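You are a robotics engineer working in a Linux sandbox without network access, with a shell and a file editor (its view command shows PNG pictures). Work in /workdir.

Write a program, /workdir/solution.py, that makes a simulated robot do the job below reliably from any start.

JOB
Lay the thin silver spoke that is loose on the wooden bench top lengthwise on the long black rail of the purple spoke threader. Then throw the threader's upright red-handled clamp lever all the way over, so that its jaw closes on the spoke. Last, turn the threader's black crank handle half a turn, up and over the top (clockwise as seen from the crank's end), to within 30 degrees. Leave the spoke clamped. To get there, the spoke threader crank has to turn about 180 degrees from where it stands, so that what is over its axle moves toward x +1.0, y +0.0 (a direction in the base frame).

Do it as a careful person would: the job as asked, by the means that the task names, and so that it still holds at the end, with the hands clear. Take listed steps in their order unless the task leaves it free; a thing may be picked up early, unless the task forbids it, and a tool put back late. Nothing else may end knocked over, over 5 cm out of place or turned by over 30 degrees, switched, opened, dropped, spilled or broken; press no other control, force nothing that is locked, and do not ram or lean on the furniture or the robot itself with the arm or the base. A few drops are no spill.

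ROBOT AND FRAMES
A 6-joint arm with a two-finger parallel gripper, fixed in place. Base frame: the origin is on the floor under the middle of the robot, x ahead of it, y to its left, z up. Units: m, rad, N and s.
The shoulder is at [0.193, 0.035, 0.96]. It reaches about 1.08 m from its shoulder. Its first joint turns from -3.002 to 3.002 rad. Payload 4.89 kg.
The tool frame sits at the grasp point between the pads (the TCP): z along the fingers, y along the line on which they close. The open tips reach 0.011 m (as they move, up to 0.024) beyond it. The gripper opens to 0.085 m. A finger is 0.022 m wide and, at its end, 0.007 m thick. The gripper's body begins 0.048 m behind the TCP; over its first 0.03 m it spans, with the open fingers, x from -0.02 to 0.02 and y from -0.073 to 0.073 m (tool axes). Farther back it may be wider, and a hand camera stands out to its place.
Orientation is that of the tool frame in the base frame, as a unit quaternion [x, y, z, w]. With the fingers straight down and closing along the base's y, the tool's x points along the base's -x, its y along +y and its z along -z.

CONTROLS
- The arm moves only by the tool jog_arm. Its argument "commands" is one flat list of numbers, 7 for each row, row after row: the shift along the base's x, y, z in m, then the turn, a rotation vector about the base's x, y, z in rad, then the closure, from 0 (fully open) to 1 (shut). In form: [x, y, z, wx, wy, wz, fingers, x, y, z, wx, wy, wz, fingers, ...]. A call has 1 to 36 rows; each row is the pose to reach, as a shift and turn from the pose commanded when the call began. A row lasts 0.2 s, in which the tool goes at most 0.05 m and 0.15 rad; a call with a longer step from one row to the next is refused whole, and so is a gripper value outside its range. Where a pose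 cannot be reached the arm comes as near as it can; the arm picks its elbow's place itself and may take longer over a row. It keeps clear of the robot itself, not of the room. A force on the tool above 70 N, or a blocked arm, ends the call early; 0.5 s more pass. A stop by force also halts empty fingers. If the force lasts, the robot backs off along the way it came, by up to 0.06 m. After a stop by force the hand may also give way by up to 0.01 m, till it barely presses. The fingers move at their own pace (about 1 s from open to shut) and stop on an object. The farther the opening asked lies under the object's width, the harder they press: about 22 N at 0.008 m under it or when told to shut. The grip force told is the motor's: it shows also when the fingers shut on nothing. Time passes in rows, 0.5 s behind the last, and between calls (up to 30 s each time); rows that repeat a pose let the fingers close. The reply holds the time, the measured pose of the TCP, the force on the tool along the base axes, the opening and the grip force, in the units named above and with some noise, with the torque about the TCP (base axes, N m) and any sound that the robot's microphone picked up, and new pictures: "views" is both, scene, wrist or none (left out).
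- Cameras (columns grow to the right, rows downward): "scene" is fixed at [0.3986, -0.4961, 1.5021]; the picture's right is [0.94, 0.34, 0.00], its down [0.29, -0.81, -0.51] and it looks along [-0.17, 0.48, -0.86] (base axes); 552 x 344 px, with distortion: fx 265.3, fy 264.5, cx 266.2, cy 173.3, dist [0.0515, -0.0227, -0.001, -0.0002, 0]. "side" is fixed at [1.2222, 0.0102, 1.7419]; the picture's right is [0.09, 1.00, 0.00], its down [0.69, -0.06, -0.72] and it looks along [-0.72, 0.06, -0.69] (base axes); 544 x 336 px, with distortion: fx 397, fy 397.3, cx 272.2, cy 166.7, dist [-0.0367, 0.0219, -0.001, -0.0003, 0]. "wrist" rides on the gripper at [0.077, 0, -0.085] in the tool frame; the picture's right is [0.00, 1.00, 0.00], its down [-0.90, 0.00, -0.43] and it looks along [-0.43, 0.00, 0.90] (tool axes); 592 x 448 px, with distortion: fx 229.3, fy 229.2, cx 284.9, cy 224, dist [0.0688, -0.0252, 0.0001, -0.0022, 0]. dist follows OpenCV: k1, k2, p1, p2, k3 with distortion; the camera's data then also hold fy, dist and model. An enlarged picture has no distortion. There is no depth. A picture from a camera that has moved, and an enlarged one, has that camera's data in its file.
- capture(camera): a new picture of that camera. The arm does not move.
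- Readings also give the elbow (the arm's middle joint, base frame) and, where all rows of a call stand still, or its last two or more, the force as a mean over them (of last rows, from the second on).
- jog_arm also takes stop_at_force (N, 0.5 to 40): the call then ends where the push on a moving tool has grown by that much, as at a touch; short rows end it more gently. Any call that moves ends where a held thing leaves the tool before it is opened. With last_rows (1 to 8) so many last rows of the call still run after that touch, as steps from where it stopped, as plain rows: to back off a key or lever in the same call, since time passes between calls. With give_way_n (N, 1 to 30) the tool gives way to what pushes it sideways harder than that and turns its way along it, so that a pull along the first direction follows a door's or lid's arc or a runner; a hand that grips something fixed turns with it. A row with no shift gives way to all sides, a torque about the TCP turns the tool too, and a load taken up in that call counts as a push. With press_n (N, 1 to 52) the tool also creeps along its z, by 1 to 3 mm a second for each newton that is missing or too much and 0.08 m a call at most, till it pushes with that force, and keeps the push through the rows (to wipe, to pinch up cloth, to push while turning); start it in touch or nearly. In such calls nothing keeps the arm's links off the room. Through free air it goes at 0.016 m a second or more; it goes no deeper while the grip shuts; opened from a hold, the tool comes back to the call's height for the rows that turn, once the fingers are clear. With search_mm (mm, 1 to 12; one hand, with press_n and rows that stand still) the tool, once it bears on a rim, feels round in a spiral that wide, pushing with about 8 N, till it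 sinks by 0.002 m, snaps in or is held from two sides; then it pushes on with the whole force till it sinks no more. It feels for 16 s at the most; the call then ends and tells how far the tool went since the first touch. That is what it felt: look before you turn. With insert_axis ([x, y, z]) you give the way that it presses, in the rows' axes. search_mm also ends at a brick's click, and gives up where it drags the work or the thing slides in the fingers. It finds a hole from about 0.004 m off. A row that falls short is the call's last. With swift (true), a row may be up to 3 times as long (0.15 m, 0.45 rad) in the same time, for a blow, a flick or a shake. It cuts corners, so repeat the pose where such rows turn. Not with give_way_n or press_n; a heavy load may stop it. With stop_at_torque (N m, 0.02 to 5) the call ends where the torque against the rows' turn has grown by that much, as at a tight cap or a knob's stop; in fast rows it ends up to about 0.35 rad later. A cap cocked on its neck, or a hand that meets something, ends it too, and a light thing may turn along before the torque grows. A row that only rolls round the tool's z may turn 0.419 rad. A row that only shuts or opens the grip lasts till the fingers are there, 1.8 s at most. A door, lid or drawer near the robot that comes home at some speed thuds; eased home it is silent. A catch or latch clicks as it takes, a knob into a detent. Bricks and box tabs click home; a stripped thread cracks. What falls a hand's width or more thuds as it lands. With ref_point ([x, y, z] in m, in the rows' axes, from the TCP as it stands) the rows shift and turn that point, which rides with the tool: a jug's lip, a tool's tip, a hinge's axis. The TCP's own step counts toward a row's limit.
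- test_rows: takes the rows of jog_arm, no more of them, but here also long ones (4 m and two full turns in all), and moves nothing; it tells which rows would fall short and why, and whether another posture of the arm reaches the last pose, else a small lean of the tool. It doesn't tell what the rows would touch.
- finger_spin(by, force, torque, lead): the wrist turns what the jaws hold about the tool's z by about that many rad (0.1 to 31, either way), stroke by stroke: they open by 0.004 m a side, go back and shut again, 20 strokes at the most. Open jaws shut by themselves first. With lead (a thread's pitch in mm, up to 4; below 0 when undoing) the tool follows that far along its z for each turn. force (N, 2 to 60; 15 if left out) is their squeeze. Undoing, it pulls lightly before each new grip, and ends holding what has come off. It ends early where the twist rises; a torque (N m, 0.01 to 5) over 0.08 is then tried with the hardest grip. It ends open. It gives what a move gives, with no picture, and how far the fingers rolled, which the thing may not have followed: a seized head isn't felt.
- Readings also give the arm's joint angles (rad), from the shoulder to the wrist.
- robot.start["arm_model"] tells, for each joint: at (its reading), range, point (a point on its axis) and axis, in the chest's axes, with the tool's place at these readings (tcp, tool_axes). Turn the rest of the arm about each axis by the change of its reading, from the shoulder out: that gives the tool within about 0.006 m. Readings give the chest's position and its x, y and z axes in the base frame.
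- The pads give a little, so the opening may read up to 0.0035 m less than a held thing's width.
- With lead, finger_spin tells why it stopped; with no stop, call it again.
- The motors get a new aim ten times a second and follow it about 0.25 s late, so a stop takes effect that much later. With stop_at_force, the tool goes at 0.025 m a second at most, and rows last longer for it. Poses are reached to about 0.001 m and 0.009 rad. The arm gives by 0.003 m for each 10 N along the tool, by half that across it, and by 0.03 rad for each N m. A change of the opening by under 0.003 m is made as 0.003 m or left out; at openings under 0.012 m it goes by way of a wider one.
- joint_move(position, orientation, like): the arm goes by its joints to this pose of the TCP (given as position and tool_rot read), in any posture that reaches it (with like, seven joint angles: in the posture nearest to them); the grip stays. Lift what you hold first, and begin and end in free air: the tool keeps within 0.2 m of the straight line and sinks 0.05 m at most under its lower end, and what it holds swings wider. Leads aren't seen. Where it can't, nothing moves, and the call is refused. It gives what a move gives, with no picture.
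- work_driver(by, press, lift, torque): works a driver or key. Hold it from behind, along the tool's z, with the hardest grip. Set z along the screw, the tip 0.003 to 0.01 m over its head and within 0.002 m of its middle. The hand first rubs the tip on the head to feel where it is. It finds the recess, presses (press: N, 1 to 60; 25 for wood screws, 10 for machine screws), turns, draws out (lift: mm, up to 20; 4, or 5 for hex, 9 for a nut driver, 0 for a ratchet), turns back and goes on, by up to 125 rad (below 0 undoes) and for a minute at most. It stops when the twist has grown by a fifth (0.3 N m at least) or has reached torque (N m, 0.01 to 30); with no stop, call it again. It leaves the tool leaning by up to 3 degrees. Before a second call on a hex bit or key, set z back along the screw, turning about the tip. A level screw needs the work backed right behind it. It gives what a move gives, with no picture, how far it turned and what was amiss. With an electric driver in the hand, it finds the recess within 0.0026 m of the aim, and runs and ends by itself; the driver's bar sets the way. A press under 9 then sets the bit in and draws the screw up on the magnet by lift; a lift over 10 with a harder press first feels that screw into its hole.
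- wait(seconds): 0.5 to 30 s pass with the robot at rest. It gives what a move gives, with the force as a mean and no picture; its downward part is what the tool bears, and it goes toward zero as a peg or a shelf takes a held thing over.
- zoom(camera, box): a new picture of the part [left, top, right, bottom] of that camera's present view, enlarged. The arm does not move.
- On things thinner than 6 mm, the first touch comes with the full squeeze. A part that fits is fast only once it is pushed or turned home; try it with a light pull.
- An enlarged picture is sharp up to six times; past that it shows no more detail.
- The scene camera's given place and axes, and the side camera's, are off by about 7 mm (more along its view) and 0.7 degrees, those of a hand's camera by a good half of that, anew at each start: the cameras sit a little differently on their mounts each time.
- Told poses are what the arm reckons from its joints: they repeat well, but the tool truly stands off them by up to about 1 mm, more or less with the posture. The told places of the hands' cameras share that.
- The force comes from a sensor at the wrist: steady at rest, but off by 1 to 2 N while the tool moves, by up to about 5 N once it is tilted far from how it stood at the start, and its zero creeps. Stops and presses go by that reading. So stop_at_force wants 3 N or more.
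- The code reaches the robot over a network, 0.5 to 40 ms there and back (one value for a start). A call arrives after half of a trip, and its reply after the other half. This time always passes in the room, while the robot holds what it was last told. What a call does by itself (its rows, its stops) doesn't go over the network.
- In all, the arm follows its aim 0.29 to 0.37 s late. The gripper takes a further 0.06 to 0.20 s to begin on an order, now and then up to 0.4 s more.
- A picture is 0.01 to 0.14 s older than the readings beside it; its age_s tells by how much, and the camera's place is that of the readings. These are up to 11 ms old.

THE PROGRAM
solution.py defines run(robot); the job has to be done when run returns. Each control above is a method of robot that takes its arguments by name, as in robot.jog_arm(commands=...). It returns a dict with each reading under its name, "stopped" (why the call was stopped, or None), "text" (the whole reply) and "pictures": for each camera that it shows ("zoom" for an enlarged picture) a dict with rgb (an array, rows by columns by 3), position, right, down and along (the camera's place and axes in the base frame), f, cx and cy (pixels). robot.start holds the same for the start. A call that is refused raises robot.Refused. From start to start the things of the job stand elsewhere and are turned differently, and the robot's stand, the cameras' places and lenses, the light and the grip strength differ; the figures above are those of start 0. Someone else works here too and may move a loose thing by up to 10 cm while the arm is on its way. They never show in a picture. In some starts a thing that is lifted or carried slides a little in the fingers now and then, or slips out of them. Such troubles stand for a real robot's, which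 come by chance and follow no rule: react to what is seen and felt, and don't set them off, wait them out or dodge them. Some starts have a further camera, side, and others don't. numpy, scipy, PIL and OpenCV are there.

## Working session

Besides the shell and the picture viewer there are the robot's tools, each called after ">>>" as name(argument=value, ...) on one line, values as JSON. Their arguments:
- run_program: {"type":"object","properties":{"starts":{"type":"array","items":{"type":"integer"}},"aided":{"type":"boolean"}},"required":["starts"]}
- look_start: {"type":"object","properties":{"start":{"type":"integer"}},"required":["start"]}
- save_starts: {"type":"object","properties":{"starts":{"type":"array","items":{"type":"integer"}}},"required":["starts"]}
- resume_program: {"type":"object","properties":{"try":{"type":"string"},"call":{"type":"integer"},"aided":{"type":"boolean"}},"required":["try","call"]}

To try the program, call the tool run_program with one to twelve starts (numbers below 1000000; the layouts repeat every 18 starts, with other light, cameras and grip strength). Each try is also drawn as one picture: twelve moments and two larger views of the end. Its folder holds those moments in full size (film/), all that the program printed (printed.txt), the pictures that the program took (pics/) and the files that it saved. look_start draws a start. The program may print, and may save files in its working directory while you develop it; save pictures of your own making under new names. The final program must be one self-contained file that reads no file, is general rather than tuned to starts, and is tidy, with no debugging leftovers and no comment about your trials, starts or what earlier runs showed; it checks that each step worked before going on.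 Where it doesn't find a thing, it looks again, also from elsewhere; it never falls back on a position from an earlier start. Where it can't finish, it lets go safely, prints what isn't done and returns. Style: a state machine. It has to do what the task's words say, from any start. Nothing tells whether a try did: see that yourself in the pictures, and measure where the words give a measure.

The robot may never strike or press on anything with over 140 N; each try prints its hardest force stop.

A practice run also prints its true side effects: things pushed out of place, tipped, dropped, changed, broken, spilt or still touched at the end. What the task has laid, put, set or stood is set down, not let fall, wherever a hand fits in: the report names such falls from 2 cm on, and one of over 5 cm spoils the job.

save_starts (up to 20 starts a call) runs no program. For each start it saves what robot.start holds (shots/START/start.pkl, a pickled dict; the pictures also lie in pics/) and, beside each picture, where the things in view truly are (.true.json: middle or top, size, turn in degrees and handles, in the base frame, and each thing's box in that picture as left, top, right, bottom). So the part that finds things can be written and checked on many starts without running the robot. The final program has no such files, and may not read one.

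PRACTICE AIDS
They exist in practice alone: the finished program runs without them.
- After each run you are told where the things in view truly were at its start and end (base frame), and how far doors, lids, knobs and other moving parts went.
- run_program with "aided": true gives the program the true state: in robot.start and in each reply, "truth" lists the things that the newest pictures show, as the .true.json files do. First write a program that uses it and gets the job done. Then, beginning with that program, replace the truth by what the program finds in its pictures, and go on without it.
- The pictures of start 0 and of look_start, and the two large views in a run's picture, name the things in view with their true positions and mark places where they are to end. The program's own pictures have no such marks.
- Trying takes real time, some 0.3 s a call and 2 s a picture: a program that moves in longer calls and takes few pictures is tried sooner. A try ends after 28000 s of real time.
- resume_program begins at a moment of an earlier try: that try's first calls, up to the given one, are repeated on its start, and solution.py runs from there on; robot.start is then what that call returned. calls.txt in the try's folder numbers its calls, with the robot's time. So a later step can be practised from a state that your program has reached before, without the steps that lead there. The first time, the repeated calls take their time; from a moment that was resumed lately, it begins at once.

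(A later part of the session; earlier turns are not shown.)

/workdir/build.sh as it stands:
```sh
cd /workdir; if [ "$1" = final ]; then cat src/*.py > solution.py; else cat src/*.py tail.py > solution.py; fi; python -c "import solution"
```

>>> run_program(starts=[2023,5465], aided=true)

```text
start 2023: the program ran to its end; ended at 238 s after 161 calls; force stops 0; side effects: none; picture: runs/024_start2023/film.png
truly, at the start (base frame, m): blank spoke middle [0.837, -0.255, 0.902], turned -4.0 degrees; spoke threader rail top [0.389, -0.46, 0.96], turned -135.0 degrees; spoke clamp lever middle [0.361, -0.545, 1.002], turned to 0.0 degrees (shut 0.0, open 60.0); spoke threader crank middle [0.181, -0.609, 0.985], turned to 90.0 degrees (shut 0.0, open 360.0); thread rolling die middle [0.29, -0.579, 0.962], turned to 90.0 degrees (shut 0.0, open 360.0)
truly, at the end (base frame, m): blank spoke middle [0.401, -0.468, 0.962], turned -135.0 degrees; spoke threader rail top [0.389, -0.46, 0.96], turned -135.0 degrees; spoke clamp lever middle [0.386, -0.57, 0.982], turned to 58.3 degrees (shut 0.0, open 60.0); spoke threader crank middle [0.239, -0.668, 0.982], turned to 274.4 degrees (shut 0.0, open 360.0); thread rolling die middle [0.293, -0.576, 0.962], turned to 274.4 degrees (shut 0.0, open 360.0); spoke clamp jaw middle [0.336, -0.52, 0.965], slid to 0.033 (shut 0.0, open 0.034); spoke carton middle [0.566, -0.778, 1.05], turned -129.0 degrees; spoke carton middle [0.512, -0.831, 1.05], turned -126.0 degrees; spoke carton middle [0.619, -0.725, 1.05], turned -132.0 degrees; spoke carton middle [0.672, -0.672, 1.05], turned -135.0 degrees; rag middle [0.589, -0.515, 0.903], its own corners [[0.588, -0.612, 0.906], [0.687, -0.516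, 0.905], [0.591, -0.416, 0.903], [0.491, -0.513, 0.904]], 100% lying open
truly, parts that move: spoke clamp lever turns from 0 (shut) to 60 (open) degrees: 0 at the start, 0 to 59.9 on the way, 58.3 at the end; spoke threader crank turns from 0 (shut) to 360 (open) degrees: 90 at the start, 90 to 274.4 on the way, 274.4 at the end; thread rolling die turns from 0 (shut) to 360 (open) degrees: 90 at the start, 90 to 274.4 on the way, 274.4 at the end; spoke clamp jaw slides from 0 (shut) to 34 (open) mm: 0 at the start, 0 to 33.9 on the way, 33 at the end; gauge needle turns from 0 (shut) to 270 (open) degrees: 135 at the start, 135 to 135 on the way, 135 at the end; rotor feeler slides from 0 (shut) to 20 (open) mm: 0 at the start, 0 to 0 on the way, 0 at the end; rotor on the gauge turns from 0 (shut) to 360 (open) degrees: 0 at the start, 0 to 0 on the way, 0 at the end; wheel bench upper right drawer slides from 0 (shut) to 380 (open) mm: 0 at the start, 0 to 0 on the way, 0 at the end
This hold doesn't suit the rail; laying the spoke down to take it anew.
push True [-0.2, 1.0, 0.7] None
The lever stands at 26 degrees; pushing it again.
push True [-6.3, 6.3, 7.9] None
Done: the spoke is clamped on the rail and the crank has made its half turn.

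start 5465: the program ran to its end; ended at 244 s after 164 calls; force stops 0; side effects: none; picture: runs/024_start5465/film.png
truly, at the start (base frame, m): blank spoke middle [0.742, -0.234, 0.902], turned -149.0 degrees; spoke threader rail top [0.353, -0.424, 0.96], turned -135.0 degrees; spoke clamp lever middle [0.325, -0.509, 1.002], turned to 0.0 degrees (shut 0.0, open 60.0); spoke threader crank middle [0.145, -0.574, 0.985], turned to 90.0 degrees (shut 0.0, open 360.0); spoke clamp jaw middle [0.277, -0.461, 0.965], slid to 0.0 (shut 0.0, open 0.034)
truly, at the end (base frame, m): blank spoke middle [0.366, -0.432, 0.962], turned -135.0 degrees; spoke threader rail top [0.353, -0.424, 0.96], turned -135.0 degrees; spoke clamp lever middle [0.35, -0.535, 0.982], turned to 58.3 degrees (shut 0.0, open 60.0); spoke threader crank middle [0.204, -0.632, 0.984], turned to 272.0 degrees (shut 0.0, open 360.0); spoke clamp jaw middle [0.3, -0.484, 0.965], slid to 0.0331 (shut 0.0, open 0.034); thread rolling die middle [0.257, -0.541, 0.962], turned to 272.0 degrees (shut 0.0, open 360.0); spoke carton middle [0.53, -0.743, 1.05], turned -129.0 degrees; spoke carton middle [0.477, -0.796, 1.05], turned -126.0 degrees; spoke carton middle [0.583, -0.69, 1.05], turned -132.0 degrees; spoke carton middle [0.636, -0.637, 1.05], turned -135.0 degrees; rag middle [0.554, -0.479, 0.903], its own corners [[0.553, -0.577, 0.906], [0.651, -0.481, 0.905], [0.556, -0.381, 0.903], [0.456, -0.478, 0.904]], 100% lying open
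truly, parts that move: spoke clamp lever turns from 0 (shut) to 60 (open) degrees: 0 at the start, 0 to 59.8 on the way, 58.3 at the end; spoke threader crank turns from 0 (shut) to 360 (open) degrees: 90 at the start, 90 to 272 on the way, 272 at the end; spoke clamp jaw slides from 0 (shut) to 34 (open) mm: 0 at the start, 0 to 33.9 on the way, 33.1 at the end; thread rolling die turns from 0 (shut) to 360 (open) degrees: 90 at the start, 90 to 272 on the way, 272 at the end; gauge needle turns from 0 (shut) to 270 (open) degrees: 135 at the start, 135 to 135 on the way, 135 at the end; rotor feeler slides from 0 (shut) to 20 (open) mm: 0 at the start, 0 to 0 on the way, 0 at the end; rotor on the gauge turns from 0 (shut) to 360 (open) degrees: 0 at the start, 0 to 0 on the way, 0 at the end; wheel bench upper right drawer slides from 0 (shut) to 380 (open) mm: 0 at the start, 0 to 0 on the way, 0 at the end
This hold doesn't suit the rail; laying the spoke down to take it anew.
push True [0.0, 0.2, -0.3] None
The lever stands at 24 degrees; pushing it again.
push True [-4.2, 5.0, 7.4] None
Done: the spoke is clamped on the rail and the crank has made its half turn.
```

```bash
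cd /workdir && sh build.sh final && cp solution.py final_v3.py && awk 'length>120' solution.py | wc -l && grep -nE "pickle|open\(|truth|hook\(|_Spy|TODO" solution.py; tail -3 solution.py; wc -l solution.py
```

```text
0

def run(robot):
    Job(robot).run()
1512 solution.py
```

>>> run_program(starts=[7200,7203,7204,7205,7207,7208,7209,7211,7212,7213,7215,7217])

```text
start 7200: the program ran to its end; ended at 304 s after 216 calls; force stops 0; side effects: none; picture: runs/025_start7200/film.png
truly, at the start (base frame, m): blank spoke middle [0.658, 0.482, 0.902], turned -22.0 degrees; spoke threader rail top [0.55, -0.1, 0.96], turned -90.0 degrees; spoke clamp lever middle [0.59, -0.18, 1.002], turned to 0.0 degrees (shut 0.0, open 60.0); spoke threader crank middle [0.509, -0.353, 0.985], turned to 90.0 degrees (shut 0.0, open 360.0); gauge needle middle [0.722, 0.295, 1.07], turned to 135.0 degrees (shut 0.0, open 270.0); rotor feeler middle [0.714, 0.275, 0.995], slid to 0.0 (shut 0.0, open 0.02); rotor on the gauge middle [0.797, 0.217, 1.05], turned to 0.0 degrees (shut 0.0, open 360.0)
truly, at the end (base frame, m): blank spoke middle [0.565, -0.095, 0.962], turned -90.0 degrees; spoke threader rail top [0.55, -0.1, 0.96], turned -90.0 degrees; spoke clamp lever middle [0.626, -0.18, 0.982], turned to 58.4 degrees (shut 0.0, open 60.0); spoke threader crank middle [0.591, -0.353, 0.985], turned to 270.1 degrees (shut 0.0, open 360.0); spoke carton middle [0.9, -0.05, 1.05], turned -90.0 degrees; spoke carton middle [0.9, -0.125, 1.05], turned -87.0 degrees; rotor on the gauge middle [0.797, 0.217, 1.05], turned to 0.0 degrees (shut 0.0, open 360.0); spoke clamp jaw middle [0.555, -0.18, 0.965], slid to 0.0331 (shut 0.0, open 0.034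); rag middle [0.73, 0.003, 0.903], its own corners [[0.799, -0.066, 0.906], [0.801, 0.071, 0.905], [0.662, 0.074, 0.903], [0.66, -0.065, 0.904]], 100% lying open; gauge needle middle [0.722, 0.295, 1.07], turned to 135.0 degrees (shut 0.0, open 270.0); spoke carton middle [0.9, -0.2, 1.05], turned -84.0 degrees; thread rolling die middle [0.564, -0.25, 0.962], turned to 270.1 degrees (shut 0.0, open 360.0); rotor feeler middle [0.714, 0.275, 0.995], slid to 0.0 (shut 0.0, open 0.02); spoke carton middle [0.9, -0.275, 1.05], turned -81.0 degrees
truly, parts that move: spoke clamp lever turns from 0 (shut) to 60 (open) degrees: 0 at the start, 0 to 59.3 on the way, 58.4 at the end; spoke threader crank turns from 0 (shut) to 360 (open) degrees: 90 at the start, 89.9 to 270.1 on the way, 270.1 at the end; gauge needle turns from 0 (shut) to 270 (open) degrees: 135 at the start, 135 to 135 on the way, 135 at the end; rotor feeler slides from 0 (shut) to 20 (open) mm: 0 at the start, 0 to 0 on the way, 0 at the end; rotor on the gauge turns from 0 (shut) to 360 (open) degrees: 0 at the start, 0 to 0 on the way, 0 at the end; thread rolling die turns from 0 (shut) to 360 (open) degrees: 90 at the start, 89.9 to 270.1 on the way, 270.1 at the end; spoke clamp jaw slides from 0 (shut) to 34 (open) mm: 0 at the start, 0 to 33.6 on the way, 33.1 at the end; wheel in the truing stand turns from 0 (shut) to 360 (open) degrees: 0 at the start, 0 to 0 on the way, 0 at the end
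The spoke has slipped out of the fingers; looking for it.
The spoke has slipped out of the fingers; looking for it.
The spoke has slipped out of the fingers; looking for it.
The spoke has slipped out of the fingers; looking for it.
Done: the spoke is clamped on the rail and the crank has made its half turn.

start 7203: the program ran to its end; ended at 175 s after 124 calls; force stops 0; side effects: none; picture: runs/025_start7203/film.png
truly, at the start (base frame, m): blank spoke middle [0.56, 0.345, 0.902], turned -99.0 degrees; spoke threader rail top [0.55, -0.1, 0.96], turned -90.0 degrees; spoke clamp lever middle [0.59, -0.18, 1.002], turned to 0.0 degrees (shut 0.0, open 60.0); spoke threader crank middle [0.509, -0.353, 0.985], turned to 90.0 degrees (shut 0.0, open 360.0); spoke clamp jaw middle [0.522, -0.18, 0.965], slid to 0.0 (shut 0.0, open 0.034); thread rolling die middle [0.564, -0.254, 0.962], turned to 90.0 degrees (shut 0.0, open 360.0); rag middle [0.73, 0.003, 0.903], its own corners [[0.799, -0.067, 0.906], [0.801, 0.071, 0.905], [0.662, 0.074, 0.903], [0.66, -0.065, 0.904]], 100% lying open
truly, at the end (base frame, m): blank spoke middle [0.565, -0.095, 0.962], turned -90.0 degrees; spoke threader rail top [0.55, -0.1, 0.96], turned -90.0 degrees; spoke clamp lever middle [0.626, -0.18, 0.982], turned to 58.3 degrees (shut 0.0, open 60.0); spoke threader crank middle [0.591, -0.353, 0.985], turned to 270.3 degrees (shut 0.0, open 360.0); spoke clamp jaw middle [0.555, -0.18, 0.965], slid to 0.0331 (shut 0.0, open 0.034); thread rolling die middle [0.564, -0.25, 0.962], turned to 270.3 degrees (shut 0.0, open 360.0); spoke carton middle [0.9, -0.2, 1.05], turned -84.0 degrees; spoke carton middle [0.9, -0.275, 1.05], turned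 -81.0 degrees; spoke carton middle [0.9, -0.125, 1.05], turned -87.0 degrees; spoke carton middle [0.9, -0.05, 1.05], turned -90.0 degrees; rag middle [0.73, 0.003, 0.903], its own corners [[0.799, -0.067, 0.906], [0.801, 0.071, 0.905], [0.662, 0.074, 0.903], [0.66, -0.065, 0.904]], 100% lying open
truly, parts that move: spoke clamp lever turns from 0 (shut) to 60 (open) degrees: 0 at the start, 0 to 59.3 on the way, 58.3 at the end; spoke threader crank turns from 0 (shut) to 360 (open) degrees: 90 at the start, 90 to 270.3 on the way, 270.3 at the end; spoke clamp jaw slides from 0 (shut) to 34 (open) mm: 0 at the start, 0 to 33.6 on the way, 33.1 at the end; thread rolling die turns from 0 (shut) to 360 (open) degrees: 90 at the start, 90 to 270.3 on the way, 270.3 at the end; gauge needle turns from 0 (shut) to 270 (open) degrees: 135 at the start, 135 to 135 on the way, 135 at the end; rotor feeler slides from 0 (shut) to 20 (open) mm: 0 at the start, 0 to 0 on the way, 0 at the end; rotor on the gauge turns from 0 (shut) to 360 (open) degrees: 0 at the start, 0 to 0 on the way, 0 at the end; wheel bench upper left drawer slides from 0 (shut) to 380 (open) mm: 0 at the start, 0 to 0 on the way, 0 at the end
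Done: the spoke is clamped on the rail and the crank has made its half turn.

start 7204: the program ran to its end; ended at 205 s after 141 calls; force stops 0; side effects: none; picture: runs/025_start7204/film.png
truly, at the start (base frame, m): blank spoke middle [0.485, 0.559, 0.902], turned 149.0 degrees; spoke threader rail top [0.6, -0.05, 0.96], turned -90.0 degrees; spoke clamp lever middle [0.64, -0.13, 1.002], turned to 0.0 degrees (shut 0.0, open 60.0); spoke threader crank middle [0.559, -0.303, 0.985], turned to 90.0 degrees (shut 0.0, open 360.0); spoke clamp jaw middle [0.572, -0.13, 0.965], slid to 0.0 (shut 0.0, open 0.034); thread rolling die middle [0.614, -0.204, 0.962], turned to 90.0 degrees (shut 0.0, open 360.0)
truly, at the end (base frame, m): blank spoke middle [0.615, -0.046, 0.962], turned -90.0 degrees; spoke threader rail top [0.6, -0.05, 0.96], turned -90.0 degrees; spoke clamp lever middle [0.676, -0.13, 0.982], turned to 58.4 degrees (shut 0.0, open 60.0); spoke threader crank middle [0.641, -0.302, 0.986], turned to 268.3 degrees (shut 0.0, open 360.0); spoke carton middle [0.95, 0.0, 1.05], turned -90.0 degrees; rotor on the gauge middle [0.847, 0.267, 1.05], turned to 0.0 degrees (shut 0.0, open 360.0); spoke carton middle [0.95, -0.075, 1.05], turned -87.0 degrees; gauge needle middle [0.772, 0.345, 1.07], turned to 135.0 degrees (shut 0.0, open 270.0); rag middle [0.78, 0.053, 0.903], its own corners [[0.849, -0.016, 0.906], [0.851, 0.121, 0.905], [0.712, 0.124, 0.903], [0.71, -0.015, 0.904]], 100% lying open; spoke carton middle [0.95, -0.15, 1.05], turned -84.0 degrees; spoke clamp jaw middle [0.605, -0.13, 0.965], slid to 0.0331 (shut 0.0, open 0.034); rotor feeler middle [0.764, 0.325, 0.995], slid to 0.0 (shut 0.0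, open 0.02); spoke carton middle [0.95, -0.225, 1.05], turned -81.0 degrees; thread rolling die middle [0.614, -0.2, 0.962], turned to 268.3 degrees (shut 0.0, open 360.0)
truly, parts that move: spoke clamp lever turns from 0 (shut) to 60 (open) degrees: 0 at the start, 0 to 59.4 on the way, 58.4 at the end; spoke threader crank turns from 0 (shut) to 360 (open) degrees: 90 at the start, 90 to 268.3 on the way, 268.3 at the end; spoke clamp jaw slides from 0 (shut) to 34 (open) mm: 0 at the start, 0 to 33.7 on the way, 33.1 at the end; thread rolling die turns from 0 (shut) to 360 (open) degrees: 90 at the start, 90 to 268.3 on the way, 268.3 at the end; gauge needle turns from 0 (shut) to 270 (open) degrees: 135 at the start, 135 to 135 on the way, 135 at the end; rotor feeler slides from 0 (shut) to 20 (open) mm: 0 at the start, 0 to 0 on the way, 0 at the end; red spoke nipple turns from 0 (shut) to -120 (open) degrees: -0 at the start, -0 to -0 on the way, -0 at the end; wheel in the truing stand turns from 0 (shut) to 360 (open) degrees: 0 at the start, 0 to 0 on the way, 0 at the end
The spoke isn't where it was seen; looking again.
Done: the spoke is clamped on the rail and the crank has made its half turn.

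start 7205: the program ran to its end; ended at 243 s after 167 calls; force stops 0; side effects: none; picture: runs/025_start7205/film.png
truly, at the start (base frame, m): blank spoke middle [0.5, 0.532, 0.902], turned -38.0 degrees; spoke threader rail top [0.6, -0.05, 0.96], turned -90.0 degrees; spoke clamp lever middle [0.64, -0.13, 1.002], turned to 0.0 degrees (shut 0.0, open 60.0); spoke threader crank middle [0.559, -0.303, 0.985], turned to 90.0 degrees (shut 0.0, open 360.0); spoke clamp jaw middle [0.572, -0.13, 0.965], slid to 0.0 (shut 0.0, open 0.034); thread rolling die middle [0.614, -0.204, 0.962], turned to 90.0 degrees (shut 0.0, open 360.0)
truly, at the end (base frame, m): blank spoke middle [0.615, -0.046, 0.962], turned -90.0 degrees; spoke threader rail top [0.6, -0.05, 0.96], turned -90.0 degrees; spoke clamp lever middle [0.676, -0.13, 0.982], turned to 58.4 degrees (shut 0.0, open 60.0); spoke threader crank middle [0.641, -0.302, 0.986], turned to 268.3 degrees (shut 0.0, open 360.0); spoke carton middle [0.95, 0.0, 1.05], turned -90.0 degrees; rotor on the gauge middle [0.847, 0.267, 1.05], turned to 0.0 degrees (shut 0.0, open 360.0); spoke carton middle [0.95, -0.075, 1.05], turned -87.0 degrees; gauge needle middle [0.772, 0.345, 1.07], turned to 135.0 degrees (shut 0.0, open 270.0); rag middle [0.78, 0.053, 0.903], its own corners [[0.849, -0.016, 0.906], [0.851, 0.121, 0.905], [0.712, 0.124, 0.903], [0.71, -0.015, 0.904]], 100% lying open; spoke carton middle [0.95, -0.15, 1.05], turned -84.0 degrees; spoke clamp jaw middle [0.605, -0.13, 0.965], slid to 0.0331 (shut 0.0, open 0.034); rotor feeler middle [0.764, 0.325, 0.995], slid to 0.0 (shut 0.0, open 0.02); spoke carton middle [0.95, -0.225, 1.05], turned -81.0 degrees; thread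 rolling die middle [0.614, -0.2, 0.962], turned to 268.3 degrees (shut 0.0, open 360.0)
truly, parts that move: spoke clamp lever turns from 0 (shut) to 60 (open) degrees: 0 at the start, 0 to 59.3 on the way, 58.4 at the end; spoke threader crank turns from 0 (shut) to 360 (open) degrees: 90 at the start, 90 to 268.3 on the way, 268.3 at the end; spoke clamp jaw slides from 0 (shut) to 34 (open) mm: 0 at the start, 0 to 33.6 on the way, 33.1 at the end; thread rolling die turns from 0 (shut) to 360 (open) degrees: 90 at the start, 90 to 268.3 on the way, 268.3 at the end; gauge needle turns from 0 (shut) to 270 (open) degrees: 135 at the start, 135 to 135 on the way, 135 at the end; rotor feeler slides from 0 (shut) to 20 (open) mm: 0 at the start, 0 to 0 on the way, 0 at the end; wheel in the truing stand turns from 0 (shut) to 360 (open) degrees: 0 at the start, 0 to 0 on the way, 0 at the end; wheel bench upper left drawer slides from 0 (shut) to 380 (open) mm: 0 at the start, 0 to 0 on the way, 0 at the end
The fingers shut on nothing; looking again.
The spoke has slipped out of the fingers; looking for it.
Done: the spoke is clamped on the rail and the crank has made its half turn.

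start 7207: the program ran to its end; ended at 244 s after 163 calls; force stops 0; side effects: none; picture: runs/025_start7207/film.png
truly, at the start (base frame, m): blank spoke middle [0.837, -0.255, 0.902], turned -4.0 degrees; spoke threader rail top [0.389, -0.46, 0.96], turned -135.0 degrees; spoke clamp lever middle [0.361, -0.544, 1.002], turned to 0.0 degrees (shut 0.0, open 60.0); spoke threader crank middle [0.181, -0.609, 0.985], turned to 90.0 degrees (shut 0.0, open 360.0); gauge needle middle [0.79, -0.302, 1.07], turned to 135.0 degrees (shut 0.0, open 270.0)
truly, at the end (base frame, m): blank spoke middle [0.401, -0.468, 0.962], turned -135.0 degrees; spoke threader rail top [0.389, -0.46, 0.96], turned -135.0 degrees; spoke clamp lever middle [0.386, -0.57, 0.982], turned to 58.3 degrees (shut 0.0, open 60.0); spoke threader crank middle [0.239, -0.668, 0.983], turned to 273.2 degrees (shut 0.0, open 360.0); spoke carton middle [0.672, -0.672, 1.05], turned -135.0 degrees; rotor on the gauge middle [0.788, -0.41, 1.05], turned to 0.0 degrees (shut 0.0, open 360.0); spoke carton middle [0.619, -0.725, 1.05], turned -132.0 degrees; gauge needle middle [0.79, -0.302, 1.07], turned to 135.0 degrees (shut 0.0, open 270.0); rag middle [0.589, -0.514, 0.903], its own corners [[0.589, -0.612, 0.906], [0.687, -0.516, 0.905], [0.591, -0.416, 0.903], [0.491, -0.513, 0.904]], 100% lying open; spoke clamp jaw middle [0.336, -0.52, 0.965], slid to 0.0331 (shut 0.0, open 0.034); spoke carton middle [0.566, -0.778, 1.05], turned -129.0 degrees; rotor feeler middle [0.77, -0.31, 0.995], slid to 0.0 (shut 0.0, open 0.02); thread rolling die middle [0.293, -0.576, 0.962], turned to 273.2 degrees (shut 0.0, open 360.0); spoke carton middle [0.513, -0.831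, 1.05], turned -126.0 degrees
truly, parts that move: spoke clamp lever turns from 0 (shut) to 60 (open) degrees: 0 at the start, 0 to 59.5 on the way, 58.3 at the end; spoke threader crank turns from 0 (shut) to 360 (open) degrees: 90 at the start, 90 to 273.2 on the way, 273.2 at the end; gauge needle turns from 0 (shut) to 270 (open) degrees: 135 at the start, 135 to 135 on the way, 135 at the end; thread rolling die turns from 0 (shut) to 360 (open) degrees: 90 at the start, 90 to 273.2 on the way, 273.2 at the end; spoke clamp jaw slides from 0 (shut) to 34 (open) mm: 0 at the start, 0 to 33.7 on the way, 33.1 at the end; rotor feeler slides from 0 (shut) to 20 (open) mm: 0 at the start, 0 to 0 on the way, 0 at the end; rotor on the gauge turns from 0 (shut) to 360 (open) degrees: 0 at the start, 0 to 0 on the way, 0 at the end; wheel bench upper right drawer slides from 0 (shut) to 380 (open) mm: 0 at the start, 0 to 0 on the way, 0 at the end
The spoke isn't where it was seen; looking again.
This hold doesn't suit the rail; laying the spoke down to take it anew.
Done: the spoke is clamped on the rail and the crank has made its half turn.

start 7208: the program ran to its end; ended at 200 s after 138 calls; force stops 0; side effects: none; picture: runs/025_start7208/film.png
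truly, at the start (base frame, m): blank spoke middle [0.467, -0.233, 0.902], turned 50.0 degrees; spoke threader rail top [0.6, -0.35, 0.96], turned -90.0 degrees; spoke clamp lever middle [0.64, -0.43, 1.002], turned to 0.0 degrees (shut 0.0, open 60.0); spoke threader crank middle [0.559, -0.603, 0.985], turned to 90.0 degrees (shut 0.0, open 360.0); gauge needle middle [0.772, 0.045, 1.07], turned to 135.0 degrees (shut 0.0, open 270.0); rotor feeler middle [0.764, 0.025, 0.995], slid to 0.0 (shut 0.0, open 0.02); rotor on the gauge middle [0.847, -0.033, 1.05], turned to 0.0 degrees (shut 0.0, open 360.0)
truly, at the end (base frame, m): blank spoke middle [0.615, -0.347, 0.962], turned -90.0 degrees; spoke threader rail top [0.6, -0.35, 0.96], turned -90.0 degrees; spoke clamp lever middle [0.676, -0.43, 0.982], turned to 58.4 degrees (shut 0.0, open 60.0); spoke threader crank middle [0.642, -0.602, 0.984], turned to 271.8 degrees (shut 0.0, open 360.0); spoke clamp jaw middle [0.605, -0.43, 0.965], slid to 0.0331 (shut 0.0, open 0.034); gauge needle middle [0.772, 0.045, 1.07], turned to 135.0 degrees (shut 0.0, open 270.0); rotor on the gauge middle [0.847, -0.033, 1.05], turned to 0.0 degrees (shut 0.0, open 360.0); rag middle [0.781, -0.247, 0.903], its own corners [[0.849, -0.316, 0.906], [0.851, -0.179, 0.905], [0.713, -0.176, 0.903], [0.71, -0.315, 0.904]], 100% lying open; rotor feeler middle [0.764, 0.025, 0.995], slid to 0.0 (shut 0.0, open 0.02); thread rolling die middle [0.615, -0.5, 0.962], turned to 271.8 degrees (shut 0.0, open 360.0); spoke carton middle [0.95, -0.3, 1.05], turned -90.0 degrees; spoke carton middle [0.95, -0.375, 1.05], turned -87.0 degrees
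truly, parts that move: spoke clamp lever turns from 0 (shut) to 60 (open) degrees: 0 at the start, 0 to 59.1 on the way, 58.4 at the end; spoke threader crank turns from 0 (shut) to 360 (open) degrees: 90 at the start, 90 to 271.8 on the way, 271.8 at the end; gauge needle turns from 0 (shut) to 270 (open) degrees: 135 at the start, 135 to 135 on the way, 135 at the end; rotor feeler slides from 0 (shut) to 20 (open) mm: 0 at the start, 0 to 0 on the way, 0 at the end; rotor on the gauge turns from 0 (shut) to 360 (open) degrees: 0 at the start, 0 to 0 on the way, 0 at the end; spoke clamp jaw slides from 0 (shut) to 34 (open) mm: 0 at the start, 0 to 33.5 on the way, 33.1 at the end; thread rolling die turns from 0 (shut) to 360 (open) degrees: 90 at the start, 90 to 271.8 on the way, 271.8 at the end; wheel in the truing stand turns from 0 (shut) to 360 (open) degrees: 0 at the start, 0 to 0 on the way, 0 at the end
Done: the spoke is clamped on the rail and the crank has made its half turn.

start 7209: the program ran to its end; ended at 232 s after 161 calls; force stops 0; side effects: none; picture: runs/025_start7209/film.png
truly, at the start (base frame, m): blank spoke middle [0.493, 0.302, 0.902], turned 29.0 degrees; spoke threader rail top [0.55, -0.15, 0.96], turned -90.0 degrees; spoke clamp lever middle [0.59, -0.23, 1.002], turned to 0.0 degrees (shut 0.0, open 60.0); spoke threader crank middle [0.509, -0.403, 0.985], turned to 90.0 degrees (shut 0.0, open 360.0); spoke clamp jaw middle [0.522, -0.23, 0.965], slid to 0.0 (shut 0.0, open 0.034); thread rolling die middle [0.565, -0.304, 0.962], turned to 90.0 degrees (shut 0.0, open 360.0)
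truly, at the end (base frame, m): blank spoke middle [0.565, -0.145, 0.962], turned -90.0 degrees; spoke threader rail top [0.55, -0.15, 0.96], turned -90.0 degrees; spoke clamp lever middle [0.626, -0.23, 0.982], turned to 58.4 degrees (shut 0.0, open 60.0); spoke threader crank middle [0.591, -0.403, 0.984], turned to 272.0 degrees (shut 0.0, open 360.0); spoke clamp jaw middle [0.555, -0.23, 0.965], slid to 0.0331 (shut 0.0, open 0.034); thread rolling die middle [0.565, -0.3, 0.962], turned to 272.0 degrees (shut 0.0, open 360.0); spoke carton middle [0.9, -0.25, 1.05], turned -84.0 degrees; spoke carton middle [0.9, -0.325, 1.05], turned -81.0 degrees; spoke carton middle [0.9, -0.175, 1.05], turned -87.0 degrees; spoke carton middle [0.9, -0.1, 1.05], turned -90.0 degrees; rag middle [0.73, -0.047, 0.903], its own corners [[0.799, -0.116, 0.906], [0.801, 0.021, 0.905], [0.662, 0.024, 0.903], [0.66, -0.115, 0.904]], 100% lying open
truly, parts that move: spoke clamp lever turns from 0 (shut) to 60 (open) degrees: 0 at the start, 0 to 59.4 on the way, 58.4 at the end; spoke threader crank turns from 0 (shut) to 360 (open) degrees: 90 at the start, 90 to 272 on the way, 272 at the end; spoke clamp jaw slides from 0 (shut) to 34 (open) mm: 0 at the start, 0 to 33.7 on the way, 33.1 at the end; thread rolling die turns from 0 (shut) to 360 (open) degrees: 90 at the start, 90 to 272 on the way, 272 at the end; gauge needle turns from 0 (shut) to 270 (open) degrees: 135 at the start, 135 to 135 on the way, 135 at the end; rotor feeler slides from 0 (shut) to 20 (open) mm: 0 at the start, 0 to 0 on the way, 0 at the end; rotor on the gauge turns from 0 (shut) to 360 (open) degrees: 0 at the start, 0 to 0 on the way, 0 at the end; wheel in the truing stand turns from 0 (shut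) to 360 (open) degrees: 0 at the start, 0 to 0 on the way, 0 at the end
The spoke isn't where it was seen; looking again.
The spoke has slipped out of the fingers; looking for it.
Done: the spoke is clamped on the rail and the crank has made its half turn.

start 7211: the program ran to its end; ended at 183 s after 123 calls; force stops 0; side effects: none; picture: runs/025_start7211/film.png
truly, at the start (base frame, m): blank spoke middle [0.742, -0.234, 0.902], turned -149.0 degrees; spoke threader rail top [0.353, -0.424, 0.96], turned -135.0 degrees; spoke clamp lever middle [0.325, -0.509, 1.002], turned to 0.0 degrees (shut 0.0, open 60.0); spoke threader crank middle [0.145, -0.574, 0.985], turned to 90.0 degrees (shut 0.0, open 360.0); spoke clamp jaw middle [0.277, -0.461, 0.965], slid to 0.0 (shut 0.0, open 0.034); gauge needle middle [0.754, -0.267, 1.07], turned to 135.0 degrees (shut 0.0, open 270.0); rotor on the gauge middle [0.752, -0.375, 1.05], turned to 0.0 degrees (shut 0.0, open 360.0); rotor feeler middle [0.734, -0.275, 0.995], slid to 0.0 (shut 0.0, open 0.02); rag middle [0.554, -0.479, 0.903], its own corners [[0.553, -0.577, 0.906], [0.651, -0.481, 0.905], [0.556, -0.381, 0.903], [0.456, -0.478, 0.904]], 100% lying open; thread rolling die middle [0.255, -0.543, 0.962], turned to 90.0 degrees (shut 0.0, open 360.0); spoke carton middle [0.636, -0.637, 1.05], turned -135.0 degrees; spoke carton middle [0.583, -0.69, 1.05], turned -132.0 degrees
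truly, at the end (base frame, m): blank spoke middle [0.367, -0.431, 0.962], turned -135.0 degrees; spoke threader rail top [0.353, -0.424, 0.96], turned -135.0 degrees; spoke clamp lever middle [0.351, -0.535, 0.982], turned to 58.4 degrees (shut 0.0, open 60.0); spoke threader crank middle [0.204, -0.632, 0.985], turned to 270.4 degrees (shut 0.0, open 360.0); spoke clamp jaw middle [0.3, -0.484, 0.965], slid to 0.0331 (shut 0.0, open 0.034); thread rolling die middle [0.257, -0.541, 0.962], turned to 270.4 degrees (shut 0.0, open 360.0); spoke carton middle [0.53, -0.743, 1.05], turned -129.0 degrees; spoke carton middle [0.477, -0.796, 1.05], turned -126.0 degrees; spoke carton middle [0.583, -0.69, 1.05], turned -132.0 degrees; spoke carton middle [0.636, -0.637, 1.05], turned -135.0 degrees; rag middle [0.554, -0.479, 0.903], its own corners [[0.553, -0.577, 0.906], [0.651, -0.481, 0.905], [0.556, -0.381, 0.903], [0.456, -0.478, 0.904]], 100% lying open
truly, parts that move: spoke clamp lever turns from 0 (shut) to 60 (open) degrees: 0 at the start, 0 to 59.3 on the way, 58.4 at the end; spoke threader crank turns from 0 (shut) to 360 (open) degrees: 90 at the start, 90 to 270.4 on the way, 270.4 at the end; spoke clamp jaw slides from 0 (shut) to 34 (open) mm: 0 at the start, 0 to 33.6 on the way, 33.1 at the end; gauge needle turns from 0 (shut) to 270 (open) degrees: 135 at the start, 135 to 135 on the way, 135 at the end; rotor on the gauge turns from 0 (shut) to 360 (open) degrees: 0 at the start, 0 to 0 on the way, 0 at the end; rotor feeler slides from 0 (shut) to 20 (open) mm: 0 at the start, 0 to 0 on the way, 0 at the end; thread rolling die turns from 0 (shut) to 360 (open) degrees: 90 at the start, 90 to 270.4 on the way, 270.4 at the end; wheel bench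 upper right drawer slides from 0 (shut) to 380 (open) mm: 0 at the start, 0 to 0 on the way, 0 at the end
Done: the spoke is clamped on the rail and the crank has made its half turn.

start 7212: the program ran to its end; ended at 175 s after 128 calls; force stops 0; side effects: none; picture: runs/025_start7212/film.png
truly, at the start (base frame, m): blank spoke middle [0.605, 0.528, 0.902], turned -13.0 degrees; spoke threader rail top [0.55, -0.1, 0.96], turned -90.0 degrees; spoke clamp lever middle [0.59, -0.18, 1.002], turned to 0.0 degrees (shut 0.0, open 60.0); spoke threader crank middle [0.509, -0.353, 0.985], turned to 90.0 degrees (shut 0.0, open 360.0); spoke clamp jaw middle [0.522, -0.18, 0.965], slid to 0.0 (shut 0.0, open 0.034)
truly, at the end (base frame, m): blank spoke middle [0.565, -0.096, 0.962], turned -90.0 degrees; spoke threader rail top [0.55, -0.1, 0.96], turned -90.0 degrees; spoke clamp lever middle [0.626, -0.18, 0.982], turned to 58.4 degrees (shut 0.0, open 60.0); spoke threader crank middle [0.591, -0.353, 0.984], turned to 271.3 degrees (shut 0.0, open 360.0); spoke clamp jaw middle [0.555, -0.18, 0.965], slid to 0.0331 (shut 0.0, open 0.034); thread rolling die middle [0.564, -0.25, 0.962], turned to 271.3 degrees (shut 0.0, open 360.0); spoke carton middle [0.9, -0.2, 1.05], turned -84.0 degrees; spoke carton middle [0.9, -0.275, 1.05], turned -81.0 degrees; spoke carton middle [0.9, -0.125, 1.05], turned -87.0 degrees; spoke carton middle [0.9, -0.05, 1.05], turned -90.0 degrees; rag middle [0.73, 0.003, 0.903], its own corners [[0.799, -0.067, 0.906], [0.801, 0.071, 0.905], [0.662, 0.074, 0.903], [0.66, -0.065, 0.904]], 100% lying open
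truly, parts that move: spoke clamp lever turns from 0 (shut) to 60 (open) degrees: 0 at the start, 0 to 59.2 on the way, 58.4 at the end; spoke threader crank turns from 0 (shut) to 360 (open) degrees: 90 at the start, 90 to 271.3 on the way, 271.3 at the end; spoke clamp jaw slides from 0 (shut) to 34 (open) mm: 0 at the start, 0 to 33.6 on the way, 33.1 at the end; thread rolling die turns from 0 (shut) to 360 (open) degrees: 90 at the start, 90 to 271.3 on the way, 271.3 at the end; gauge needle turns from 0 (shut) to 270 (open) degrees: 135 at the start, 135 to 135 on the way, 135 at the end; rotor feeler slides from 0 (shut) to 20 (open) mm: 0 at the start, 0 to 0 on the way, 0 at the end; rotor on the gauge turns from 0 (shut) to 360 (open) degrees: 0 at the start, 0 to 0 on the way, 0 at the end; wheel in the truing stand turns from 0 (shut) to 360 (open) degrees: 0 at the start, 0 to 0 on the way, 0 at the end
Done: the spoke is clamped on the rail and the crank has made its half turn.

start 7213: the program ran to its end; ended at 182 s after 122 calls; force stops 0; side effects: none; picture: runs/025_start7213/film.png
truly, at the start (base frame, m): blank spoke middle [0.466, 0.518, 0.902], turned 135.0 degrees; spoke threader rail top [0.6, -0.05, 0.96], turned -90.0 degrees; spoke clamp lever middle [0.64, -0.13, 1.002], turned to 0.0 degrees (shut 0.0, open 60.0); spoke threader crank middle [0.559, -0.303, 0.985], turned to 90.0 degrees (shut 0.0, open 360.0); spoke clamp jaw middle [0.572, -0.13, 0.965], slid to 0.0 (shut 0.0, open 0.034); thread rolling die middle [0.614, -0.204, 0.962], turned to 90.0 degrees (shut 0.0, open 360.0)
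truly, at the end (base frame, m): blank spoke middle [0.615, -0.045, 0.962], turned -90.0 degrees; spoke threader rail top [0.6, -0.05, 0.96], turned -90.0 degrees; spoke clamp lever middle [0.676, -0.13, 0.982], turned to 58.4 degrees (shut 0.0, open 60.0); spoke threader crank middle [0.641, -0.302, 0.984], turned to 271.0 degrees (shut 0.0, open 360.0); spoke carton middle [0.95, 0.0, 1.05], turned -90.0 degrees; rotor on the gauge middle [0.847, 0.267, 1.05], turned to 0.0 degrees (shut 0.0, open 360.0); spoke carton middle [0.95, -0.075, 1.05], turned -87.0 degrees; gauge needle middle [0.772, 0.345, 1.07], turned to 135.0 degrees (shut 0.0, open 270.0); rag middle [0.78, 0.053, 0.903], its own corners [[0.849, -0.016, 0.906], [0.851, 0.121, 0.905], [0.712, 0.124, 0.903], [0.71, -0.015, 0.904]], 100% lying open; spoke carton middle [0.95, -0.15, 1.05], turned -84.0 degrees; spoke clamp jaw middle [0.605, -0.13, 0.965], slid to 0.0331 (shut 0.0, open 0.034); rotor feeler middle [0.764, 0.325, 0.995], slid to 0.0 (shut 0.0, open 0.02); spoke carton middle [0.95, -0.225, 1.05], turned -81.0 degrees; thread rolling die middle [0.614, -0.2, 0.962], turned to 271.0 degrees (shut 0.0, open 360.0)
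truly, parts that move: spoke clamp lever turns from 0 (shut) to 60 (open) degrees: 0 at the start, 0 to 59.3 on the way, 58.4 at the end; spoke threader crank turns from 0 (shut) to 360 (open) degrees: 90 at the start, 90 to 271 on the way, 271 at the end; spoke clamp jaw slides from 0 (shut) to 34 (open) mm: 0 at the start, 0 to 33.6 on the way, 33.1 at the end; thread rolling die turns from 0 (shut) to 360 (open) degrees: 90 at the start, 90 to 271 on the way, 271 at the end; gauge needle turns from 0 (shut) to 270 (open) degrees: 135 at the start, 135 to 135 on the way, 135 at the end; rotor feeler slides from 0 (shut) to 20 (open) mm: 0 at the start, 0 to 0 on the way, 0 at the end; rotor on the gauge turns from 0 (shut) to 360 (open) degrees: 0 at the start, 0 to 0 on the way, 0 at the end; wheel bench upper left drawer slides from 0 (shut) to 380 (open) mm: 0 at the start, 0 to 0 on the way, 0 at the end
Done: the spoke is clamped on the rail and the crank has made its half turn.

start 7215: the program ran to its end; ended at 174 s after 116 calls; force stops 0; side effects: none; picture: runs/025_start7215/film.png
truly, at the start (base frame, m): blank spoke middle [0.572, 0.423, 0.902], turned -84.0 degrees; spoke threader rail top [0.55, -0.05, 0.96], turned -90.0 degrees; spoke clamp lever middle [0.59, -0.13, 1.002], turned to 0.0 degrees (shut 0.0, open 60.0); spoke threader crank middle [0.509, -0.303, 0.985], turned to 90.0 degrees (shut 0.0, open 360.0); spoke clamp jaw middle [0.522, -0.13, 0.965], slid to 0.0 (shut 0.0, open 0.034); thread rolling die middle [0.564, -0.204, 0.962], turned to 90.0 degrees (shut 0.0, open 360.0)
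truly, at the end (base frame, m): blank spoke middle [0.565, -0.046, 0.962], turned -90.0 degrees; spoke threader rail top [0.55, -0.05, 0.96], turned -90.0 degrees; spoke clamp lever middle [0.626, -0.13, 0.982], turned to 58.4 degrees (shut 0.0, open 60.0); spoke threader crank middle [0.591, -0.303, 0.984], turned to 271.7 degrees (shut 0.0, open 360.0); spoke clamp jaw middle [0.555, -0.13, 0.965], slid to 0.0331 (shut 0.0, open 0.034); thread rolling die middle [0.564, -0.2, 0.962], turned to 271.7 degrees (shut 0.0, open 360.0); spoke carton middle [0.9, -0.15, 1.05], turned -84.0 degrees; spoke carton middle [0.9, -0.225, 1.05], turned -81.0 degrees; spoke carton middle [0.9, -0.075, 1.05], turned -87.0 degrees; spoke carton middle [0.9, 0.0, 1.05], turned -90.0 degrees; rag middle [0.73, 0.053, 0.903], its own corners [[0.799, -0.017, 0.906], [0.801, 0.121, 0.905], [0.662, 0.124, 0.903], [0.66, -0.015, 0.904]], 100% lying open
truly, parts that move: spoke clamp lever turns from 0 (shut) to 60 (open) degrees: 0 at the start, 0 to 59.5 on the way, 58.4 at the end; spoke threader crank turns from 0 (shut) to 360 (open) degrees: 90 at the start, 90 to 271.7 on the way, 271.7 at the end; spoke clamp jaw slides from 0 (shut) to 34 (open) mm: 0 at the start, 0 to 33.7 on the way, 33.1 at the end; thread rolling die turns from 0 (shut) to 360 (open) degrees: 90 at the start, 90 to 271.7 on the way, 271.7 at the end; gauge needle turns from 0 (shut) to 270 (open) degrees: 135 at the start, 135 to 135 on the way, 135 at the end; rotor feeler slides from 0 (shut) to 20 (open) mm: 0 at the start, 0 to 0 on the way, 0 at the end; rotor on the gauge turns from 0 (shut) to 360 (open) degrees: 0 at the start, 0 to 0 on the way, 0 at the end; wheel in the truing stand turns from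 0 (shut) to 360 (open) degrees: 0 at the start, 0 to 0 on the way, 0 at the end
Done: the spoke is clamped on the rail and the crank has made its half turn.

start 7217: the program ran to its end; ended at 180 s after 121 calls; force stops 0; side effects: none; picture: runs/025_start7217/film.png
truly, at the start (base frame, m): blank spoke middle [0.413, 0.447, 0.902], turned -69.0 degrees; spoke threader rail top [0.6, -0.1, 0.96], turned -90.0 degrees; spoke clamp lever middle [0.64, -0.18, 1.002], turned to 0.0 degrees (shut 0.0, open 60.0); spoke threader crank middle [0.559, -0.353, 0.985], turned to 90.0 degrees (shut 0.0, open 360.0); spoke clamp jaw middle [0.572, -0.18, 0.965], slid to 0.0 (shut 0.0, open 0.034); thread rolling die middle [0.614, -0.254, 0.962], turned to 90.0 degrees (shut 0.0, open 360.0)
truly, at the end (base frame, m): blank spoke middle [0.615, -0.095, 0.962], turned -90.0 degrees; spoke threader rail top [0.6, -0.1, 0.96], turned -90.0 degrees; spoke clamp lever middle [0.676, -0.18, 0.982], turned to 58.4 degrees (shut 0.0, open 60.0); spoke threader crank middle [0.641, -0.352, 0.985], turned to 269.6 degrees (shut 0.0, open 360.0); spoke carton middle [0.95, -0.05, 1.05], turned -90.0 degrees; spoke carton middle [0.95, -0.125, 1.05], turned -87.0 degrees; rotor on the gauge middle [0.847, 0.217, 1.05], turned to 0.0 degrees (shut 0.0, open 360.0); spoke carton middle [0.95, -0.2, 1.05], turned -84.0 degrees; rag middle [0.78, 0.003, 0.903], its own corners [[0.849, -0.066, 0.906], [0.851, 0.071, 0.905], [0.712, 0.074, 0.903], [0.71, -0.065, 0.904]], 100% lying open; spoke clamp jaw middle [0.605, -0.18, 0.965], slid to 0.0331 (shut 0.0, open 0.034); rotor feeler middle [0.764, 0.275, 0.995], slid to 0.0 (shut 0.0, open 0.02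); spoke carton middle [0.95, -0.275, 1.05], turned -81.0 degrees; thread rolling die middle [0.614, -0.25, 0.962], turned to 269.6 degrees (shut 0.0, open 360.0)
truly, parts that move: spoke clamp lever turns from 0 (shut) to 60 (open) degrees: 0 at the start, 0 to 59.5 on the way, 58.4 at the end; spoke threader crank turns from 0 (shut) to 360 (open) degrees: 90 at the start, 90 to 269.6 on the way, 269.6 at the end; spoke clamp jaw slides from 0 (shut) to 34 (open) mm: 0 at the start, 0 to 33.7 on the way, 33.1 at the end; thread rolling die turns from 0 (shut) to 360 (open) degrees: 90 at the start, 90 to 269.6 on the way, 269.6 at the end; gauge needle turns from 0 (shut) to 270 (open) degrees: 135 at the start, 135 to 135 on the way, 135 at the end; rotor feeler slides from 0 (shut) to 20 (open) mm: 0 at the start, 0 to 0 on the way, 0 at the end; rotor on the gauge turns from 0 (shut) to 360 (open) degrees: 0 at the start, 0 to 0 on the way, 0 at the end; wheel bench upper left drawer slides from 0 (shut) to 380 (open) mm: 0 at the start, 0 to 0 on the way, 0 at the end
Done: the spoke is clamped on the rail and the crank has made its half turn.
```

```bash
cd /workdir && python - <<'E'
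from PIL import Image, ImageDraw
S=[7200,7203,7204,7205,7207,7208,7209,7211,7212,7213,7215,7217]
W,H=360,270
sheet=Image.new('RGB',(4*W,3*H))
for k,s in enumerate(S):
    im=Image.open(f'runs/025_start{s}/film.png').convert('RGB').crop((695,600,1225,1000)).resize((W,H))
    ImageDraw.Draw(im).text((4,H-14),str(s),fill=(255,255,255))
    sheet.paste(im,((k%4)*W,(k//4)*H))
sheet.save('v/final_ends3.png')
E
cmp solution.py runs/025_start7200/solution.py && echo same
```

```text
same
```

View /workdir/v/final_ends3.png

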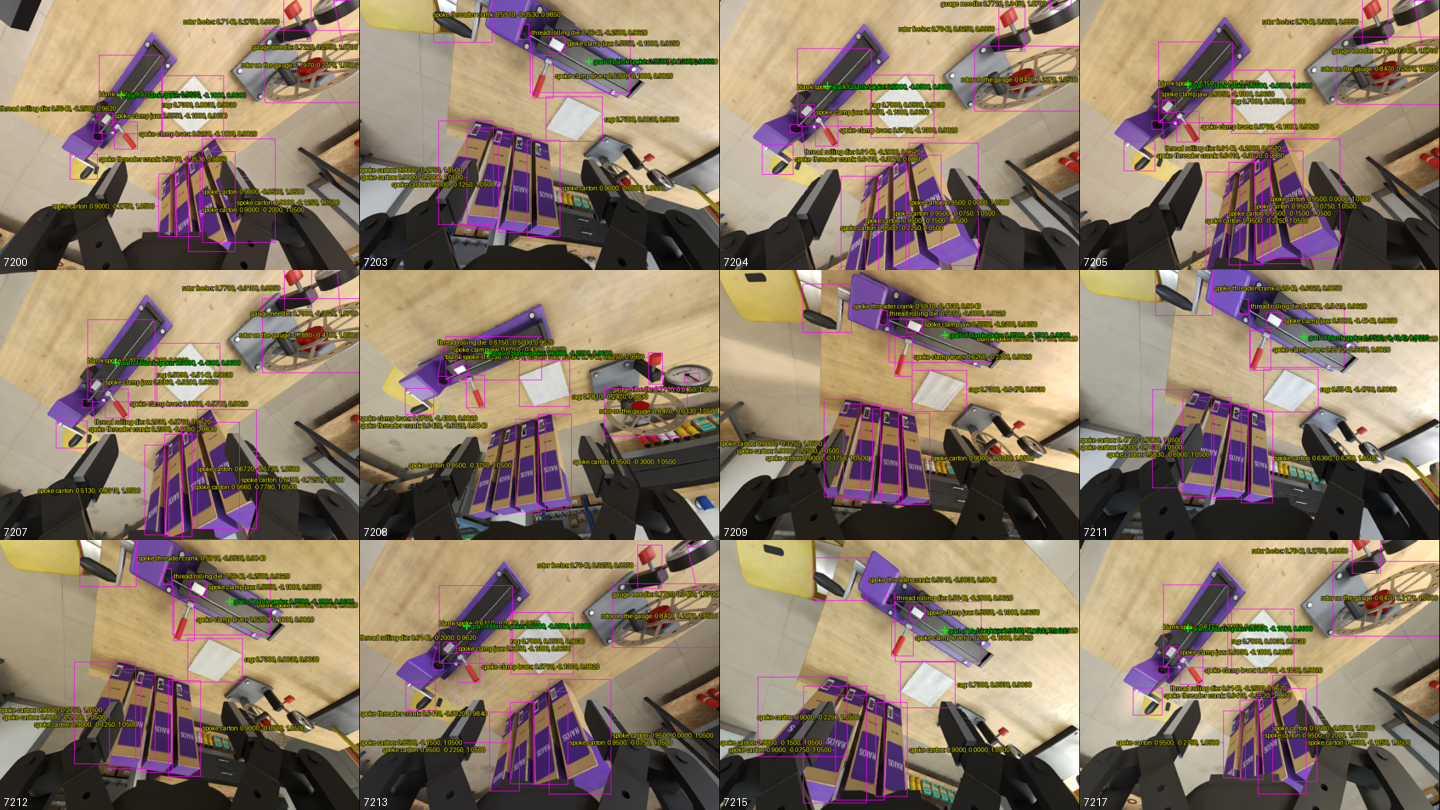

